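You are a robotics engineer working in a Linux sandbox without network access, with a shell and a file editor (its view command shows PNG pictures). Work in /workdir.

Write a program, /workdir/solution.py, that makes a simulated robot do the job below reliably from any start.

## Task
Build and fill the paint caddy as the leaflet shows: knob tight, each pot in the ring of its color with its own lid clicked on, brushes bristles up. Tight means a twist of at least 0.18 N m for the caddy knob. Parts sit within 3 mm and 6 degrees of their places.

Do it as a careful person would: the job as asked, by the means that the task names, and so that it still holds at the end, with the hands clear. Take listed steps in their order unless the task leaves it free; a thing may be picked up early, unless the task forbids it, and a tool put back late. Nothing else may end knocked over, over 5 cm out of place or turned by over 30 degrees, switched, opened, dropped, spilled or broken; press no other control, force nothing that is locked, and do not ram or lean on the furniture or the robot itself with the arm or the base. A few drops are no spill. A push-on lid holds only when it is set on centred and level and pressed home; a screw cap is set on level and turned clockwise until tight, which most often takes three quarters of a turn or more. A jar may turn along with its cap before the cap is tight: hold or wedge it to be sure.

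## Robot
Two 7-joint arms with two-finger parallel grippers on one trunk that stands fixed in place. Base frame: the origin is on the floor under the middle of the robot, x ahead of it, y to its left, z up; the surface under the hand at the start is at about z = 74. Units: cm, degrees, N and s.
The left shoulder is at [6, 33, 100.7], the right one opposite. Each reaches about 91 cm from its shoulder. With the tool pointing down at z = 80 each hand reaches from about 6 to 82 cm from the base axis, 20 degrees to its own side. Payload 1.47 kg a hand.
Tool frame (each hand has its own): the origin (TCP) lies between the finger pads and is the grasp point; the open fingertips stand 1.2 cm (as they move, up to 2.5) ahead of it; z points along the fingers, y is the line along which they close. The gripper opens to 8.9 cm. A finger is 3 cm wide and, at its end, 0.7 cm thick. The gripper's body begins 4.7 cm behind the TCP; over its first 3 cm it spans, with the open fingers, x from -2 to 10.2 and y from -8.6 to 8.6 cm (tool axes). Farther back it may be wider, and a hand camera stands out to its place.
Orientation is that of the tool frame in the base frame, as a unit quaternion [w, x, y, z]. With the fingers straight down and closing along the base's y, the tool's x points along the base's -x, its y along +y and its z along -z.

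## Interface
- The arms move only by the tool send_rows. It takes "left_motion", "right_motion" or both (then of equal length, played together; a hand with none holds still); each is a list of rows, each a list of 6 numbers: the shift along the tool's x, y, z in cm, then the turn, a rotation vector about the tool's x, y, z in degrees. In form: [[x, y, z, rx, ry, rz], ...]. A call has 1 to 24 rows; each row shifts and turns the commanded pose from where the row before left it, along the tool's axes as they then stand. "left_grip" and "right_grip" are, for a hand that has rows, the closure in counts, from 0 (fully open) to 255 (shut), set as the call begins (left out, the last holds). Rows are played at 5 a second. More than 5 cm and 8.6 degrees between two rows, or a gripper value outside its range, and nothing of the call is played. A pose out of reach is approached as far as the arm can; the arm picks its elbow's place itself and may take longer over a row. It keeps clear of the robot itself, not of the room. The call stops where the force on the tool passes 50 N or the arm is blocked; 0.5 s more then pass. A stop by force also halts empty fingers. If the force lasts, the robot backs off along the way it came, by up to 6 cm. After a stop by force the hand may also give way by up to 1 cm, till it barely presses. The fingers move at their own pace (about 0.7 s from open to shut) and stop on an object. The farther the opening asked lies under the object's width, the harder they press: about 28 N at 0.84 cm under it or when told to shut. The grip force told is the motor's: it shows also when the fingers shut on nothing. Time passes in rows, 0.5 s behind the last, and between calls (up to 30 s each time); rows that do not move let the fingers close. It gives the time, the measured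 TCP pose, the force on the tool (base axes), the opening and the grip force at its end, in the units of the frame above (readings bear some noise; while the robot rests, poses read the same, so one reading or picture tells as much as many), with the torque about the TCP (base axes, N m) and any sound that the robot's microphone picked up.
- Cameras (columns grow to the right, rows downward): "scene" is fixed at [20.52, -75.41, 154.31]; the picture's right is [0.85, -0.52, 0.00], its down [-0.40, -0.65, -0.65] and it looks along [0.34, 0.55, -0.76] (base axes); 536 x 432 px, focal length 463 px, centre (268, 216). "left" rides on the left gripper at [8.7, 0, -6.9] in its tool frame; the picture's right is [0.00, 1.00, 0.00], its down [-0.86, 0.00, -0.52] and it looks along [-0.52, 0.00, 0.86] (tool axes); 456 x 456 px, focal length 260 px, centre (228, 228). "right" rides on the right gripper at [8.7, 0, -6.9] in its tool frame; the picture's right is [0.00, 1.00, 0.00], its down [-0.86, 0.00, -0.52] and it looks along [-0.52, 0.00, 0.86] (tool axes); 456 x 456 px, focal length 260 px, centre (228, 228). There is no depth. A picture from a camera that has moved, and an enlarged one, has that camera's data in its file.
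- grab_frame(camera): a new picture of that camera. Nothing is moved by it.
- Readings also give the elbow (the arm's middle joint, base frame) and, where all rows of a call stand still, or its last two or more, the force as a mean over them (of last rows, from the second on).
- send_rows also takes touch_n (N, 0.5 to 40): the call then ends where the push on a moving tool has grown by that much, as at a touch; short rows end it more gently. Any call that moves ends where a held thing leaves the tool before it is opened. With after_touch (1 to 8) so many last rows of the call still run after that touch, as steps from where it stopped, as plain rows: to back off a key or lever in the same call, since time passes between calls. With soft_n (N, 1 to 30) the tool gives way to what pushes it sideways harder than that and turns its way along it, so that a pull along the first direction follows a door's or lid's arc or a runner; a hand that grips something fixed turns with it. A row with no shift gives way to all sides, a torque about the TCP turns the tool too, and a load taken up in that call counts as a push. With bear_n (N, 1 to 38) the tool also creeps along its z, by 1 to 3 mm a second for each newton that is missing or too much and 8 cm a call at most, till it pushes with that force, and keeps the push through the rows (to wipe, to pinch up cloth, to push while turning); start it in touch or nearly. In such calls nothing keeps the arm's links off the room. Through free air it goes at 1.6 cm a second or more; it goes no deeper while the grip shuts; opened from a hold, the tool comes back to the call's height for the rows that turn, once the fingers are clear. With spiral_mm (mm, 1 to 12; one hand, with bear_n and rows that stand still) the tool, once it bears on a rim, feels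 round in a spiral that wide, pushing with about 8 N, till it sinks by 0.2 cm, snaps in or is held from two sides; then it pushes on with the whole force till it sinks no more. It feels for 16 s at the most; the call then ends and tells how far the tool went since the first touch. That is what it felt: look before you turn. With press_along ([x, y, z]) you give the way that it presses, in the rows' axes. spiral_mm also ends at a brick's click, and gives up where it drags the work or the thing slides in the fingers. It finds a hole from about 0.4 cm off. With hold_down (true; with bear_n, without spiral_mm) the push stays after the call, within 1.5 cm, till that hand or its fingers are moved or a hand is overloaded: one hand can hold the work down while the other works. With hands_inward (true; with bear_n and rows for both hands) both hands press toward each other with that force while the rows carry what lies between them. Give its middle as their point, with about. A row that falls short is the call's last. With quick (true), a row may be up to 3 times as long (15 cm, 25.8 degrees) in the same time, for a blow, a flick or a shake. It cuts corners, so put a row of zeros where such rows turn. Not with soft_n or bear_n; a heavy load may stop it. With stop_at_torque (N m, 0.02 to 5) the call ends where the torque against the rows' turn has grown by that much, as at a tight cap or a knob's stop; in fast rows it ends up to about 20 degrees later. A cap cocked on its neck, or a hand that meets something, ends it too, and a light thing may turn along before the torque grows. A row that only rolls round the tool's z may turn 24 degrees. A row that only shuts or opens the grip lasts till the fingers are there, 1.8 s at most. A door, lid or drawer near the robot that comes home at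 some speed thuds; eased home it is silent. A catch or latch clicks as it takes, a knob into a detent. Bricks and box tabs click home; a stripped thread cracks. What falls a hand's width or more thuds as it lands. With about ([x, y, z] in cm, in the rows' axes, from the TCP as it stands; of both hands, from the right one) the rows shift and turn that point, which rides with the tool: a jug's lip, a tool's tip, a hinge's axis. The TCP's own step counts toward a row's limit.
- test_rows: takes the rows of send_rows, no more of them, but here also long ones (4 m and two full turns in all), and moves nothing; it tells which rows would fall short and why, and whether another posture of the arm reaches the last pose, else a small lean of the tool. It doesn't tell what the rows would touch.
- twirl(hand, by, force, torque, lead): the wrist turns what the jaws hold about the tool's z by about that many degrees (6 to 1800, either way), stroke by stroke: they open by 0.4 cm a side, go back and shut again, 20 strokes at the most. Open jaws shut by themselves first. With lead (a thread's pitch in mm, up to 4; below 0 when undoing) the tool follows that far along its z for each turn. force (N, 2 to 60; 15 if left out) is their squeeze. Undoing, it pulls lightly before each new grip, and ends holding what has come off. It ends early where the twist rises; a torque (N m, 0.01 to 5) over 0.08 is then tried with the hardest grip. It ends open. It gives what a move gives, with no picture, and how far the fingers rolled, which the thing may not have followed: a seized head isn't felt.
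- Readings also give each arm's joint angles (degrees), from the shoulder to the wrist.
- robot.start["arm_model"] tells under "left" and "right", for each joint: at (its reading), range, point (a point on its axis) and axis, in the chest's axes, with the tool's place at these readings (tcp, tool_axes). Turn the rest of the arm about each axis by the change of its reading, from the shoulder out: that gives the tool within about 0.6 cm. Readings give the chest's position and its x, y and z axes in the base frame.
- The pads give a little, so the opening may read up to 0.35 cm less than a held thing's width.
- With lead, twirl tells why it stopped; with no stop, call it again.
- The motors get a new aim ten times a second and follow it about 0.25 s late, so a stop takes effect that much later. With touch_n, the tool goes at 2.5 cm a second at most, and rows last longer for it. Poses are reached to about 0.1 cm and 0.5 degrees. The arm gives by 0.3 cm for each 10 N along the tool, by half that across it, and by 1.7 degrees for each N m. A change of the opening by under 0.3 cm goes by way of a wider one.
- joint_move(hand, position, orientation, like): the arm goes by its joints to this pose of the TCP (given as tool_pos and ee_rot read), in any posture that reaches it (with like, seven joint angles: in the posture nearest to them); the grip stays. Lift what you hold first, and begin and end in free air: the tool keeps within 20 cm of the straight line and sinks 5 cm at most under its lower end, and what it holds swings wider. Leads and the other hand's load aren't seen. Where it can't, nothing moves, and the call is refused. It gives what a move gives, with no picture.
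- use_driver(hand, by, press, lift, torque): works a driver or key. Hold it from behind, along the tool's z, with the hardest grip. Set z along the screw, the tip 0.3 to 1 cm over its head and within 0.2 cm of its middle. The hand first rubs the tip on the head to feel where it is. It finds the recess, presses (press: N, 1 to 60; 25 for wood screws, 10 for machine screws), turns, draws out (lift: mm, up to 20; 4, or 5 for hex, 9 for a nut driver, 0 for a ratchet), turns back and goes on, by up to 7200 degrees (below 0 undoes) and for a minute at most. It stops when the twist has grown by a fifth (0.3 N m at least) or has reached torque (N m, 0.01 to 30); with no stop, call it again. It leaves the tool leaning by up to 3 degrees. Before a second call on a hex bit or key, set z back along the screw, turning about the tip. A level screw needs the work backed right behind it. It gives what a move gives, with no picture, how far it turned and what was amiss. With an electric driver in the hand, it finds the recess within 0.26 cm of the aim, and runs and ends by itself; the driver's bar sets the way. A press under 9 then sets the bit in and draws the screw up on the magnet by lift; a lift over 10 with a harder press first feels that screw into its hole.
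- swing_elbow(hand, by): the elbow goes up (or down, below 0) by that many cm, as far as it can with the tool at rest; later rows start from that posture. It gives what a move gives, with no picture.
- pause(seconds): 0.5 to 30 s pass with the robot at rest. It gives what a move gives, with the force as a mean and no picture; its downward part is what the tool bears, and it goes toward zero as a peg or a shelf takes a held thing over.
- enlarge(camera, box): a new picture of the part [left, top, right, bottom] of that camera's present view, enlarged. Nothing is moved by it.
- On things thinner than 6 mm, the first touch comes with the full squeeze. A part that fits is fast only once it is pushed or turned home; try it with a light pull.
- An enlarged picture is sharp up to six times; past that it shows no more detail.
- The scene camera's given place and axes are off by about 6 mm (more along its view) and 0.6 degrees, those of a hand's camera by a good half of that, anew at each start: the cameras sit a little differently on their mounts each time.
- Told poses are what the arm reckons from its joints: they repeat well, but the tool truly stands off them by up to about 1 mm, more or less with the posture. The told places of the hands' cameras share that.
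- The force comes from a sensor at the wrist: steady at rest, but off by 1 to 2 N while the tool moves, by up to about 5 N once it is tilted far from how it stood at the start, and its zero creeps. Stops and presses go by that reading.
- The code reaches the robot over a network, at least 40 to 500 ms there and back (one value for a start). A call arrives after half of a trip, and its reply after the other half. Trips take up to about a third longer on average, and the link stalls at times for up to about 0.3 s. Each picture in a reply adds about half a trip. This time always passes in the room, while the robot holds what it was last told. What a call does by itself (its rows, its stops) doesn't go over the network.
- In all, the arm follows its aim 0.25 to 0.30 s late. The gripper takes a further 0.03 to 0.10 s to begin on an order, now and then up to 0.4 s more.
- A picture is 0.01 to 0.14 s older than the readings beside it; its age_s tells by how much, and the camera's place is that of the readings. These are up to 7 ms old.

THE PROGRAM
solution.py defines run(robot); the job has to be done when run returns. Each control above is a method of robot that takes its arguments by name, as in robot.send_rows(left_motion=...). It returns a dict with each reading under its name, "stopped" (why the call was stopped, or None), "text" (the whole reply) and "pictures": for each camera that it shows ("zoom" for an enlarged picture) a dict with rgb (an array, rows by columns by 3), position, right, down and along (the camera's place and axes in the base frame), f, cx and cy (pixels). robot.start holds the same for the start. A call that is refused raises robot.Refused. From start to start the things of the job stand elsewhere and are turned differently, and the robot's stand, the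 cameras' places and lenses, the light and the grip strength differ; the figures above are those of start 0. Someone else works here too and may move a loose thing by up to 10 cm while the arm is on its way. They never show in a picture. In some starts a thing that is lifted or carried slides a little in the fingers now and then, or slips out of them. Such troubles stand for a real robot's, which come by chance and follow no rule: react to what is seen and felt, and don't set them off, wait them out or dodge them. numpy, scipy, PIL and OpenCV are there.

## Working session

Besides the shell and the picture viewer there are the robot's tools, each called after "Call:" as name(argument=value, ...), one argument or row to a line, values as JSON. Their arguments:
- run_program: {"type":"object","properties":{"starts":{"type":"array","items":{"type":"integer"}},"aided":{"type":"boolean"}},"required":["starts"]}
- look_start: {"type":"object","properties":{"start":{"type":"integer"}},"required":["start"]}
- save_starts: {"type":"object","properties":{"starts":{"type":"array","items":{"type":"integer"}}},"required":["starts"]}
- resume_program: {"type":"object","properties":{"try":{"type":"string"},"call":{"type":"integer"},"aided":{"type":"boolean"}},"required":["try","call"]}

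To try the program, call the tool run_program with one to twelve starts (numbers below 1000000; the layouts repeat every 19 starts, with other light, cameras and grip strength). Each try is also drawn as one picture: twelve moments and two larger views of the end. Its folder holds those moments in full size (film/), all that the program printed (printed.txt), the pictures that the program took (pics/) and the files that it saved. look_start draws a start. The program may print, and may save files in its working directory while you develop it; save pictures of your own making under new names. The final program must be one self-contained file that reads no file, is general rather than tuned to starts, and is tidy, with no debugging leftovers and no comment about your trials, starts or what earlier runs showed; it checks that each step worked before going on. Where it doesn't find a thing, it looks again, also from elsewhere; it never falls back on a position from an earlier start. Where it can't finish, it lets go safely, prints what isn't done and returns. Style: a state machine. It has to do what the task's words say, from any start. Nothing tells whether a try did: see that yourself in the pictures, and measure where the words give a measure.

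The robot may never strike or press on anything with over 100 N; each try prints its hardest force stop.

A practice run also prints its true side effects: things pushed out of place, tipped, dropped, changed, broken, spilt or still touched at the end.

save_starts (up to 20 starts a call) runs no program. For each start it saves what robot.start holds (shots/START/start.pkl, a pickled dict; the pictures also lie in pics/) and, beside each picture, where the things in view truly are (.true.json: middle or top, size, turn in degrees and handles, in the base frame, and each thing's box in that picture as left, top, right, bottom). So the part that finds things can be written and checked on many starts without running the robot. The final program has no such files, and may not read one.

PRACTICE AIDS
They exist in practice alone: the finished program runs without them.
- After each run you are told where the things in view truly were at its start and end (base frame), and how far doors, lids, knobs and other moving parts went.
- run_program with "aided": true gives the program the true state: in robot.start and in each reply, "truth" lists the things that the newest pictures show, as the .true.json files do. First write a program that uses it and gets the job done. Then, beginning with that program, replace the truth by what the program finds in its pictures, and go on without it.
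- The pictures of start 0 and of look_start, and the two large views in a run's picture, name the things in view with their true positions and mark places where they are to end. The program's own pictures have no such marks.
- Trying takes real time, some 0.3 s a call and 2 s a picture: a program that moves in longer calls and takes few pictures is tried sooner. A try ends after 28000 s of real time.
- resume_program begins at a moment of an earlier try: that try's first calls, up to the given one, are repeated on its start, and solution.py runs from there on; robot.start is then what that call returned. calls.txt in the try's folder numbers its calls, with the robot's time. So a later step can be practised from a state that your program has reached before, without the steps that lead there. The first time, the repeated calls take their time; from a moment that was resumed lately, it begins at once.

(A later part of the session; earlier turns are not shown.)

```bash
cd /workdir && cat dev/meas.py && cat dev/mont.py && cat runs/009_start12/printed.txt | tail -80
```

```text
import numpy as np, cv2, pickle, sys
from scipy.spatial.transform import Rotation as Rot
from scipy.optimize import least_squares
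from scipy.ndimage import map_coordinates
sys.path.insert(0,'/workdir/dev')
from base import q2R
class V:
    def __init__(s,d):
        s.d=d; s.name=d.get('name'); s.rgb=d['rgb']; s.pos=np.array(d['position'],float)
        A=np.array([d['right'],d['down'],d['along']],float).T
        u,_,vt=np.linalg.svd(A); s.A=u@vt
        s.f,s.cx,s.cy=d['f'],d['cx'],d['cy']
        s.img=cv2.GaussianBlur(np.sqrt(s.rgb.astype(np.float32)/255),(0,0),0.9)
    def pose(s,c=None):
        if c is None: return s.pos,s.A
        return s.pos+s.A@c[:3], s.A@Rot.from_rotvec(np.radians(c[3:])).as_matrix()
    def proj(s,P,c=None):
        p,A=s.pose(c); q=(P-p)@A
        return np.stack([s.cx-.5+s.f*q[:,0]/q[:,2],s.cy-.5+s.f*q[:,1]/q[:,2]],1)
    def ray(s,u,v,c=None):
        p,A=s.pose(c); return p,A@np.array([(u+.5-s.cx)/s.f,(v+.5-s.cy)/s.f,1])
    def at(s,u,v,z,c=None):
        p,d=s.ray(u,v,c); return p+d*(z-p[2])/d[2]
    def edges(s,uv,n,w):
        t=np.arange(-w-1,w+1.01,0.5)
        X=(uv[:,0,None]+n[:,0,None]*t).astype(np.float32);Y=(uv[:,1,None]+n[:,1,None]*t).astype(np.float32)
        pr=cv2.remap(s.img,X,Y,cv2.INTER_LINEAR,borderMode=cv2.BORDER_REPLICATE)
        g=np.linalg.norm(pr[:,2:]-pr[:,:-2],axis=2); t=t[1:-1]
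        pk=(g[:,1:-1]>=g[:,:-2])&(g[:,1:-1]>g[:,2:])
        sc=np.where(pk,g[:,1:-1]*np.exp(-(t[1:-1]/w)**2),0)
        k=sc.argmax(1)+1; i=np.arange(len(k))
        a,b,c=g[i,k-1],g[i,k],g[i,k+1]
        off=t[k]+0.25*(a-c)/np.minimum(a-2*b+c,-1e-9)
        H,W=s.img.shape[:2]
        ok=(sc.max(1)>0.012)&(uv[:,0]>3)&(uv[:,0]<W-4)&(uv[:,1]>3)&(uv[:,1]<H-4)
        return off,ok
def circ(c,r,n=48,a0=0,a1=2*np.pi):
    a=a0+(np.arange(n)+.5)*(a1-a0)/n
    return np.array(c)+r*np.stack([np.cos(a),np.sin(a),0*a],1),np.stack([-np.sin(a),np.cos(a),0*a],1)
def arc(c,r,cam,near=True,n=24,half=1.3):
    a=np.arctan2(cam[1]-c[1],cam[0]-c[0])+(0 if near else np.pi); return circ(c,r,n,a-half,a+half)
def seg(a,b,n=10):
    a=np.array(a,float);b=np.array(b,float); t=(np.arange(n)+.5)/n
    return a+(b-a)*t[:,None],np.tile((b-a)/np.linalg.norm(b-a),(n,1))
def sil(c,r0,z0,r1,z1,cam,n=10):
    d=np.array(cam[:2])-c[:2]; D=np.linalg.norm(d); a=np.arctan2(d[1],d[0]); out=[]
    for s in(1,-1):
        b=a+s*np.arccos(min(1,r0/D)); e=np.array([np.cos(b),np.sin(b)])
        out.append(seg([*(c[:2]+r0*e),z0],[*(c[:2]+r1*e),z1],n))
    return out
def cat(L): return np.concatenate([a for a,b in L]),np.concatenate([b for a,b in L])
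def fit(model,x0,views,free=None,wins=(8,5,3,2,2),prior=None,verbose=True):
    """model(x(dict),view)->P,T,c"""
    x=dict(x0); free=free or list(x)
    for w in wins:
        obs=[]
        for v in views:
            P,T,c=model(x,v); uv=v.proj(P,c); t=v.proj(P+.01*T,c)-uv; t/=np.linalg.norm(t,axis=1)[:,None]; n=t[:,::-1]*[1,-1]
            off,ok=v.edges(uv,n,w); obs.append((uv+n*off[:,None],n,ok))
        def res(p):
            y=dict(x); y.update(zip(free,p)); r=[]
            for v,(q,n,ok) in zip(views,obs):
                P,T,c=model(y,v); r.append((((v.proj(P,c)-q)*n).sum(1))[ok])
            if prior: r.append(np.array([(y[k]-m)/sg for k,(m,sg) in prior.items()]))
            return np.concatenate(r)
        s=least_squares(res,[x[k] for k in free],loss='soft_l1' if w>3 else 'cauchy',f_scale=max(.4,w/6),max_nfev=12)
        x.update(zip(free,s.x))
        if verbose: print(w,'med',np.median(abs(s.fun)).round(3),len(s.fun))
    return x
def draw(model,x,views,out,cols=3,k=1):
    ims=[]
    for v in views:
        P,T,c=model(x,v); im=cv2.resize(v.rgb,None,fx=k,fy=k,interpolation=cv2.INTER_CUBIC).copy()
        for u in (v.proj(P,c)+.5)*k-.5:
            if 0<=u[0]<im.shape[1]-1 and 0<=u[1]<im.shape[0]-1: im[int(round(u[1])),int(round(u[0]))]=(0,255,0) if k==1 else (0,255,0)
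            if k>1: cv2.circle(im,(int(round(u[0])),int(round(u[1]))),1,(0,255,0),-1)
        ims.append(im)
    while len(ims)%cols: ims.append(0*ims[0])
    cv2.imwrite(out,np.vstack([np.hstack(ims[i:i+cols]) for i in range(0,len(ims),cols)])[:,:,::-1])
def load(run): return {d['name']:V(d) for d in pickle.load(open(f'/workdir/runs/{run}/log.pkl','rb'))}
def show(x): print({k:round(float(v),3) for k,v in x.items()})
import sys,glob,os
from PIL import Image, ImageDraw
def mont(files,out,cols=3,size=None):
    ims=[Image.open(f).convert('RGB') for f in files]
    if size: ims=[i.resize((size,int(size*i.height/i.width)),Image.LANCZOS) for i in ims]
    w=max(i.width for i in ims);h=max(i.height for i in ims)
    W=Image.new('RGB',(w*min(cols,len(ims)),h*((len(ims)+cols-1)//cols)))
    for k,(i,f) in enumerate(zip(ims,files)):
        ImageDraw.Draw(i).text((3,3),os.path.basename(f),fill=(255,255,0))
        W.paste(i,(k%cols*w,k//cols*h))
    W.save(out)
if __name__=='__main__':
    cols=int(os.environ.get('C',3)); size=int(os.environ.get('S',0))
    mont(sys.argv[2:],sys.argv[1],cols,size)
go t 88.0 p [49.55 31.05 77.55] err [-0.2   0.01  0.1 ] F [-0.6, 0.1, 0.3] M [0.0, -0.08, 0.01] o 4.59 0.1 |  []
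jaw t 89.3 p [49.49 30.97 77.56] err [-0.26 -0.07  0.11] F [-0.5, -0.6, 0.7] M [0.02, -0.02, 0.0] o 2.96 27.8 |  []
go t 91.0 p [49.53 31.01 95.64] err [-0.22 -0.03  0.19] F [0.1, -0.4, -0.4] M [0.06, 0.02, -0.01] o 2.96 28.1 |  []
go t 93.9 p [56.77 -9.24 94.89] err [-0.11 -0.06 -0.11] F [-0.3, -0.4, -0.8] M [0.09, -0.05, 0.01] o 2.96 28.2 |  []
go t 95.0 p [56.78 -9.22 92.9 ] err [-0.1  -0.04 -0.1 ] F [0.1, 0.0, -0.4] M [0.0, 0.03, -0.01] o 2.96 28.5 |  []
go t 96.6 p [56.89 -9.16 91.15] err [0.01 0.02 1.15] F [-0.7, 0.7, -1.0] M [-0.03, -0.08, -0.01] o 2.92 28.1 | stopped in row 5 (left hand): the force on the tool changed  []
zoom k1 0.8
twirl t 159.4 p [56.85 -9.11 91.17] err [-0.04  0.05  0.02] F [-0.9, -0.4, 0.0] M [0.05, -0.12, 0.0] o 4.44 0.1 |  ['fingers rolled: 1020.0', 'strokes: 7']
67.7495129108429
zoom k2 1.1
twirl t 221.2 p [56.87 -9.07 90.99] err [ 0.02  0.04 -0.18] F [-0.7, -0.3, -0.2] M [0.06, -0.1, -0.01] o 4.44 0.0 |  ['fingers rolled: 900.0', 'strokes: 6']
78.27733612060547
zoom k3 1.3
twirl t 265.5 p [56.9  -9.12 90.91] err [ 0.03 -0.05 -0.08] F [-0.6, -0.6, 0.2] M [0.09, -0.08, 0.0] o 4.44 0.0 | the twist at the wrist rose to the torque asked for ['fingers rolled: 362.0', 'strokes: 5', 'stopped: the twist at the wrist rose to the torque asked for']
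57.79331111907959
zoom k4 1.6
go t 267.0 p [56.86 -9.13 98.93] err [-0.04 -0.01  0.02] F [-0.4, 0.0, 0.3] M [0.02, -0.05, 0.0] o 4.44 0.2 |  []
POT
jmove left [47.6 18.3 98. ] err [-0.02  0.02 -0.01] t=269.2 real 3.2 stop=None J=[19.9, -6.0, -0.4, 121.6, -0.2, 64.2, -40.3]
go t 270.7 p [47.62 18.34 97.99] err [-0.03 -0.01 -0.01] F [-0.5, -0.4, -0.2] M [0.07, -0.06, 0.0] o 5.25 0.1 |  []
go t 279.3 p [47.66 18.37 78.09] err [ 0.01  0.02 -0.06] F [-0.4, -0.4, 0.1] M [0.07, -0.04, 0.0] o 5.25 0.1 |  []
jaw t 281.2 p [47.66 18.37 78.11] err [ 0.01  0.02 -0.04] F [-0.8, 0.4, 0.0] M [-0.06, -0.13, 0.0] o 3.55 27.5 |  []
go t 282.9 p [47.64 18.36 96.12] err [-0.01  0.01 -0.03] F [-0.5, -0.5, -0.3] M [0.08, -0.06, -0.01] o 3.55 27.6 |  []
go t 285.9 p [49.61 -9.05 96.  ] err [0.03 0.   0.  ] F [-0.5, -0.2, -0.4] M [0.03, -0.08, 0.0] o 3.55 27.3 |  []
go t 287.4 p [49.57 -9.04 85.09] err [-0.01  0.01  0.09] F [-1.0, -0.7, -0.6] M [0.11, -0.12, 0.01] o 3.55 28.0 |  []
zoom p0 0.9
go t 288.7 p [49.59 -9.04 82.01] err [0.01 0.01 0.01] F [-0.8, -0.4, -0.6] M [0.06, -0.11, 0.0] o 3.55 27.5 |  []
go t 290.6 p [49.63 -9.03 79.91] err [0.05 0.02 0.41] F [-0.3, -0.6, 0.0] M [0.1, -0.06, 0.0] o 3.55 27.7 | stopped in row 5 (left hand): the force on the tool changed  []
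zoom p1 0.9
jaw t 291.9 p [49.63 -9.03 79.9 ] err [ 0.    0.   -0.01] F [-0.3, -0.4, -0.2] M [0.05, -0.04, 0.0] o 4.85 0.1 |  []
go t 293.4 p [49.53 -8.95 95.86] err [-0.1   0.08 -0.05] F [-0.9, -0.1, -0.6] M [0.03, -0.12, 0.0] o 4.85 0.1 |  []
go t 297.2 p [ 40.1   40.14 104.92] err [ 0.1   0.14 -0.08] F [-0.9, -0.5, -0.3] M [0.07, -0.13, 0.0] o 4.85 0.0 |  []
LID
go t 300.5 p [ 52.12 -24.97  98.08] err [0.12 0.03 0.08] F [-0.3, 0.3, -0.3] M [-0.04, -0.06, 0.01] o 8.88 0.1 |  []
[('red pot lid', [52.0, -25.0, 74.6])]
go t 301.9 p [ 52.1  -25.01  98.04] err [ 0.1  -0.01  0.04] F [-0.2, -0.4, -0.3] M [0.04, -0.04, 0.01] o 5.7 0.1 |  []
go t 311.1 p [ 51.99 -24.99  76.72] err [-0.01  0.01 -0.03] F [-0.1, 0.0, -0.3] M [-0.01, -0.03, 0.01] o 5.7 0.0 |  []
jaw t 312.4 p [ 52.   -24.99  76.75] err [0.   0.01 0.  ] F [-0.1, -0.3, -0.1] M [0.04, -0.02, 0.02] o 4.07 28.6 |  []
go t 314.1 p [ 51.97 -25.02  94.85] err [-0.03 -0.02  0.1 ] F [0.0, -0.5, -0.2] M [0.07, 0.0, 0.02] o 4.07 28.2 |  []
go t 315.7 p [49.6  -9.09 94.06] err [ 0.02 -0.04  0.06] F [-0.4, -0.3, -0.5] M [0.03, -0.05, 0.01] o 4.07 27.8 |  []
go t 316.8 p [49.63 -9.04 87.05] err [0.05 0.01 0.05] F [-0.1, -0.2, -0.4] M [0.03, -0.02, 0.01] o 4.07 27.0 |  []
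zoom l0 1.2
go t 318.0 p [49.59 -9.   84.04] err [0.01 0.05 0.04] F [-0.5, -0.1, -0.4] M [0.02, -0.06, 0.0] o 4.07 27.9 |  []
go t 319.9 p [49.63 -9.01 81.7 ] err [0.05 0.04 1.2 ] F [-0.6, 0.4, -0.4] M [0.01, 0.0, 0.01] o 4.07 28.0 | stopped in row 7 (right hand): the force on the tool changed ['heard: snap']
zoom l1 1.1
go t 321.5 p [49.63 -9.02 81.66] err [ 0.   -0.01  0.06] F [-1.0, 0.5, -0.7] M [0.02, -0.05, 0.01] o 4.07 28.0 |  []
go t 322.8 p [49.63 -9.01 81.65] err [0.   0.   0.15] F [-0.9, -0.2, 2.1] M [0.06, -0.04, 0.0] o 4.07 28.0 |  []
go t 324.1 p [49.63 -9.01 81.66] err [0.   0.   0.26] F [-1.4, -0.8, 4.4] M [0.03, 0.01, 0.02] o 4.07 27.5 |  []
go t 325.3 p [49.63 -9.01 81.66] err [0.   0.   0.36] F [-1.1, 0.1, 5.9] M [0.04, 0.03, 0.02] o 4.07 28.0 |  []
go t 326.6 p [49.65 -8.99 81.66] err [0.02 0.02 0.46] F [-2.2, -0.8, 8.0] M [0.04, 0.08, 0.01] o 4.07 27.8 |  []
go t 327.9 p [49.65 -8.98 81.66] err [0.02 0.03 0.56] F [-2.6, -1.5, 9.9] M [0.08, 0.13, 0.02] o 4.07 28.1 |  []
go t 329.2 p [49.66 -8.96 81.65] err [0.03 0.05 0.65] F [-3.5, -1.3, 11.9] M [-0.03, 0.11, 0.01] o 4.07 27.2 |  []
go t 330.4 p [49.69 -8.94 81.61] err [0.06 0.07 0.71] F [-4.4, -1.6, 13.4] M [-0.05, 0.07, 0.0] o 4.07 27.6 |  []
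go t 331.7 p [49.7  -8.93 81.53] err [0.07 0.08 0.73] F [-4.7, -2.0, 14.3] M [-0.01, 0.08, -0.02] o 4.07 27.9 |  []
go t 333.0 p [49.69 -8.89 81.41] err [0.06 0.12 0.71] F [-5.0, -1.8, 14.3] M [-0.03, 0.06, -0.02] o 4.03 27.5 |  []
go t 334.2 p [49.68 -8.88 81.41] err [0.05 0.13 0.81] F [-5.0, -1.3, 15.7] M [0.03, 0.03, 0.0] o 4.03 27.3 |  []
go t 335.5 p [49.68 -8.88 81.4 ] err [0.05 0.13 0.9 ] F [-5.8, -1.5, 17.6] M [-0.03, 0.06, 0.01] o 4.03 28.0 |  []
zoom l2 1.0
go t 336.7 p [49.67 -8.9  81.41] err [0.04 0.11 0.41] F [-1.6, 0.7, 7.4] M [0.06, -0.06, 0.02] o 4.03 28.0 |  []
jaw t 338.2 p [49.66 -8.92 81.42] err [0.03 0.09 0.42] F [0.0, -0.1, -0.1] M [0.01, -0.01, 0.01] o 5.33 0.2 |  []
go t 339.2 p [49.68 -9.07 86.01] err [ 0.05 -0.06  0.01] F [0.2, -0.5, -0.5] M [0.04, 0.01, 0.02] o 5.33 0.1 |  []
zoom l3 1.2
go t 341.3 p [ 49.59  -8.99 103.95] err [-0.04  0.02 -0.05] F [-0.2, -0.3, -0.6] M [0.02, -0.03, 0.01] o 5.33 0.0 |  []
BRUSH
go t 344.8 p [ 65.61 -24.46 100.05] err [0.01 0.04 0.05] F [0.0, -0.1, -0.2] M [0.0, 0.01, 0.02] o 3.0 0.0 |  []
zoom b0 1.0
go t 350.2 p [ 65.53 -24.52  88.94] err [-0.07 -0.02  0.14] F [-0.2, -0.3, -0.4] M [0.04, -0.02, 0.02] o 3.0 0.1 |  []
jaw t 351.3 p [ 65.52 -24.52  88.94] err [-0.08 -0.02  0.14] F [-0.5, -0.1, -0.3] M [0.0, -0.07, 0.02] o 1.29 27.6 |  []
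zoom b1 1.1
go t 353.2 p [ 65.57 -24.49 105.82] err [-0.03  0.01  0.02] F [0.0, 0.0, -0.9] M [0.0, -0.01, 0.02] o 1.29 27.9 |  []
go t 355.1 p [ 59.12 -11.48 106.09] err [0.02 0.   0.09] F [-0.2, -0.3, -0.8] M [0.03, -0.03, 0.01] o 1.29 28.2 |  []
go t 356.3 p [ 59.11 -11.45 100.07] err [0.01 0.03 0.07] F [-0.1, 0.0, -0.1] M [-0.01, -0.01, 0.02] o 1.29 27.8 |  []
zoom b2 1.1
zoom b3 1.2
go t 361.9 p [ 59.15 -11.49  90.13] err [ 0.05 -0.01  0.63] F [-0.2, -0.1, 0.3] M [0.05, -0.12, 0.02] o 1.29 27.9 | stopped in row 21 (right hand): the force on the tool change []
zoom b4 1.0
jaw t 363.3 p [ 59.15 -11.49  90.12] err [ 0.    0.   -0.01] F [-0.4, -0.1, -0.2] M [0.0, -0.05, 0.02] o 2.63 0.0 |  []
go t 364.6 p [ 59.1  -11.56 100.01] err [-0.05 -0.07 -0.12] F [-0.4, -0.2, -1.1] M [0.0, -0.05, 0.03] o 2.63 0.0 |  []
zoom b5 1.1
zoom z 1.3
```

```bash
cd /workdir && ls runs/009_start12 runs/008_start12 runs/006_start12 runs/005_start12 runs/004_start12 shots/0 shots/0/pics; cat shots/0/pics/000_scene.true.json | head -c 2500; C=3 python3 dev/mont.py /tmp/a.png start0/pics/000_scene.png start0/pics/000_left.png start0/pics/000_right.png
```

```text
runs/004_start12:
calls.txt
film
film.png
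log.pkl
pics
printed.txt
solution.py
z_brush.png
z_c0.png
z_c0z.png
z_c1.png
z_grip.png
z_h0.png
z_holder.png
z_k0.png
z_l0.png
z_lid.png
z_post.png
z_pot.png
z_s0.png
z_sc.png
z_sockets.png
z_spacer.png

runs/005_start12:
calls.txt
film
film.png
log.pkl
pics
printed.txt
solution.py
z_base0.png
z_base1.png
z_base2.png
z_base3.png
z_base4.png
z_base5.png
z_base6.png
z_base7.png
z_full.png
z_grip0.png
z_grip120.png
z_grip160.png
z_grip200.png
z_grip230.png
z_grip255.png
z_grip60.png
z_gripside.png
z_own0.png
z_own120.png
z_own160.png
z_own200.png
z_own230.png
z_own255.png
z_own60.png
z_post0.png
z_post1.png
z_post2.png
z_post3.png
z_post4.png
z_post5.png
z_post6.png
z_post7.png
z_sc.png
z_side0.png
z_side1.png
z_sideb.png
z_sidebr.png
z_sidebrbot.png
z_sidebrtop.png
z_sidelid.png
z_sidepost.png
z_sidesock.png
z_sock0.png
z_sock1.png
z_sock2.png
z_sock3.png
z_sock4.png
z_sock5.png
z_sock6.png
z_sock7.png

runs/006_start12:
calls.txt
film
film.png
log.pkl
pics
printed.txt
solution.py
z_base0.png
z_base1.png
z_base2.png
z_base3.png
z_base4.png
z_gf0.png
z_gf110.png
z_gf200.png
z_grip0.png
z_grip1.png
z_grip2.png
z_grip3.png
z_gs0.png
z_gs1.png
z_holder0.png
z_holder1.png
z_holder2.png
z_holder3.png
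z_knob0.png
z_knob1.png
z_knob2.png
z_knob3.png
z_pot0.png
z_pot1.png
z_pot2.png
z_pot3.png
z_sideA.png
z_sideB.png
z_sideC.png
z_spacer0.png
z_spacer1.png
z_spacer2.png
z_spacer3.png

runs/008_start12:
calls.txt
film
film.png
log.pkl
pics
printed.txt
solution.py
z_g0.png
z_g1.png
z_g2.png
z_h0.png
z_h1.png
z_h2.png
z_k0.png
z_k1.png
z_k2.png
z_k3.png
z_k4.png
z_sp0.png
z_sp1.png
z_sp2.png

runs/009_start12:
calls.txt
film
film.png
log.pkl
pics
printed.txt
solution.py
z_b0.png
z_b1.png
z_b2.png
z_b3.png
z_b4.png
z_b5.png
z_g0.png
z_g1.png
z_g2.png
z_k1.png
z_k2.png
z_k3.png
z_k4.png
z_l0.png
z_l1.png
z_l2.png
z_l3.png
z_p0.png
z_p1.png
z_z.png

shots/0:
pics
start.pkl

shots/0/pics:
000_left.json
000_left.png
000_left.true.json
000_right.json
000_right.png
000_right.true.json
000_scene.json
000_scene.png
000_scene.true.json
{"time_s": 0.0, "things": [{"name": "caddy base", "centre": [60.5, -6.3, 81.0], "size": [20.4, 20.4, 14.0], "yaw": -77.0, "tilt": 0, "foot_top_z": [74.0, 88.0], "box": [228, 131, 313, 207]}, {"name": "red paint pot", "centre": [79.0, 26.1, 75.9], "size": [3.6, 3.6, 3.8], "yaw": 150.0, "tilt": 0, "foot_top_z": [74.0, 77.8], "box": [262, 74, 274, 91]}, {"name": "orange paint pot", "centre": [42.5, 34.7, 75.9], "size": [3.6, 3.6, 3.8], "yaw": -114.0, "tilt": 0, "foot_top_z": [74.0, 77.8], "box": [133, 97, 147, 116]}, {"name": "yellow paint pot", "centre": [36.9, -5.7, 75.9], "size": [3.6, 3.6, 3.8], "yaw": -161.0, "tilt": 0, "foot_top_z": [74.0, 77.8], "box": [170, 196, 188, 219]}, {"name": "green paint pot", "centre": [61.3, 15.1, 75.9], "size": [3.6, 3.6, 3.8], "yaw": 85.0, "tilt": 0, "foot_top_z": [74.0, 77.8], "box": [234, 113, 239, 130]}, {"name": "blue paint pot", "centre": [47.0, 10.6, 75.9], "size": [3.6, 3.6, 3.8], "yaw": -38.0, "tilt": 0, "foot_top_z":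 [74.0, 77.8], "box": [182, 140, 198, 161]}, {"name": "purple paint pot", "centre": [40.4, 24.6, 75.9], "size": [3.6, 3.6, 3.8], "yaw": 172.0, "tilt": 0, "foot_top_z": [74.0, 77.8], "box": [137, 119, 153, 139]}, {"name": "spacer tube", "centre": [43.2, 1.9, 76.6], "size": [2.3, 2.2, 5.2], "yaw": 76.0, "tilt": 0, "foot_top_z": [74.0, 79.2], "box": [184, 164, 197, 186]}, {"name": "brush holder", "centre": [69.5, 32.1, 74.9], "size": [6.8, 6.8, 1.8], "yaw": 26.0, "tilt": 0, "foot_top_z": [74.0, 75.8]}, {"name": "carrying grip", "centre": [49.9, 19.0, 76.0], "size": [2.7, 2.6, 4.0], "yaw": 149.0, "tilt": 0, "foot_top_z": [74.0, 78.0], "box": [180, 119, 193, 138]}, {"name": "chubby brush", "centre": [67.8, -25.9, 83.1], "size": [1.3, 1.3, 17.1], "yaw": 94.0, "tilt": 0, "foot_top_z": [74.6, 91.7], "box": [343, 160, 355, 207]}, {"name": "chubby brush", "centre": [68.2, -31.4, 83.1], "size": [1.3, 1.3, 17.1], "yaw": 164.0, "tilt": 0, "foot_top_z": [74.6, 91.7], "box": [360, 176, 374, 223]}, {"name": "chubby brush", "centre": [68.6, -36.9, 83.1], "size": [1.3, 1.3, 17.1], "yaw": -126.0, "tilt": 0, "foot_top_z": [74.6, 91.7], "box": [378, 193, 395, 240]}, {"name": "chubby brush", "centre": [69.0, -42.3, 83.1], "size": [1.3, 1.3, 17.1], "yaw": -56.0, "tilt": 0, "foot_top_z": [74.6, 91.7], "box": [397, 211, 417, 258]}, {"name": "red pot lid", "centre": [56.9, -47.5, 74.6], "size": [4.1, 4.1, 1.2], "yaw": -115.0, "tilt": 0, "foot_top_z": [74.0, 75.1], "box": [354, 302, 376, 324]}, {"name": "orange pot lid", "centre
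```

View /tmp/a.png

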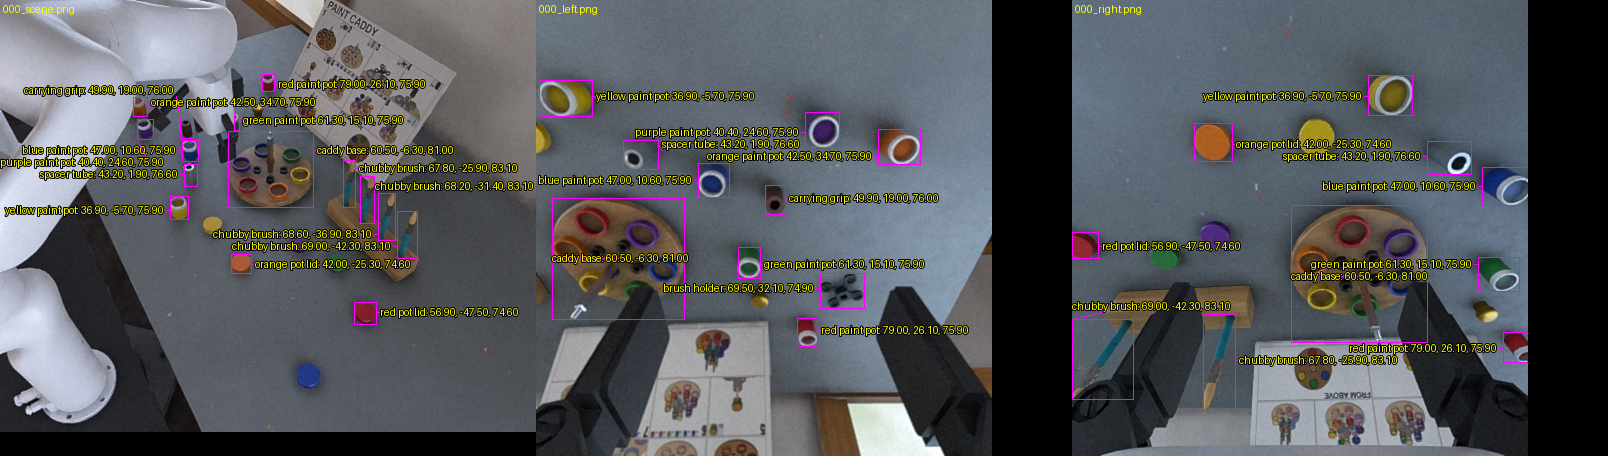

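```bash
cd /workdir && C=5 S=360 python3 dev/mont.py /tmp/a.png runs/009_start12/z_*.png; C=5 S=360 python3 dev/mont.py /tmp/b.png runs/008_start12/z_*.png;  C=5 S=360 python3 dev/mont.py /tmp/c.png runs/004_start12/z_*.png
```

```text
(no output)
```

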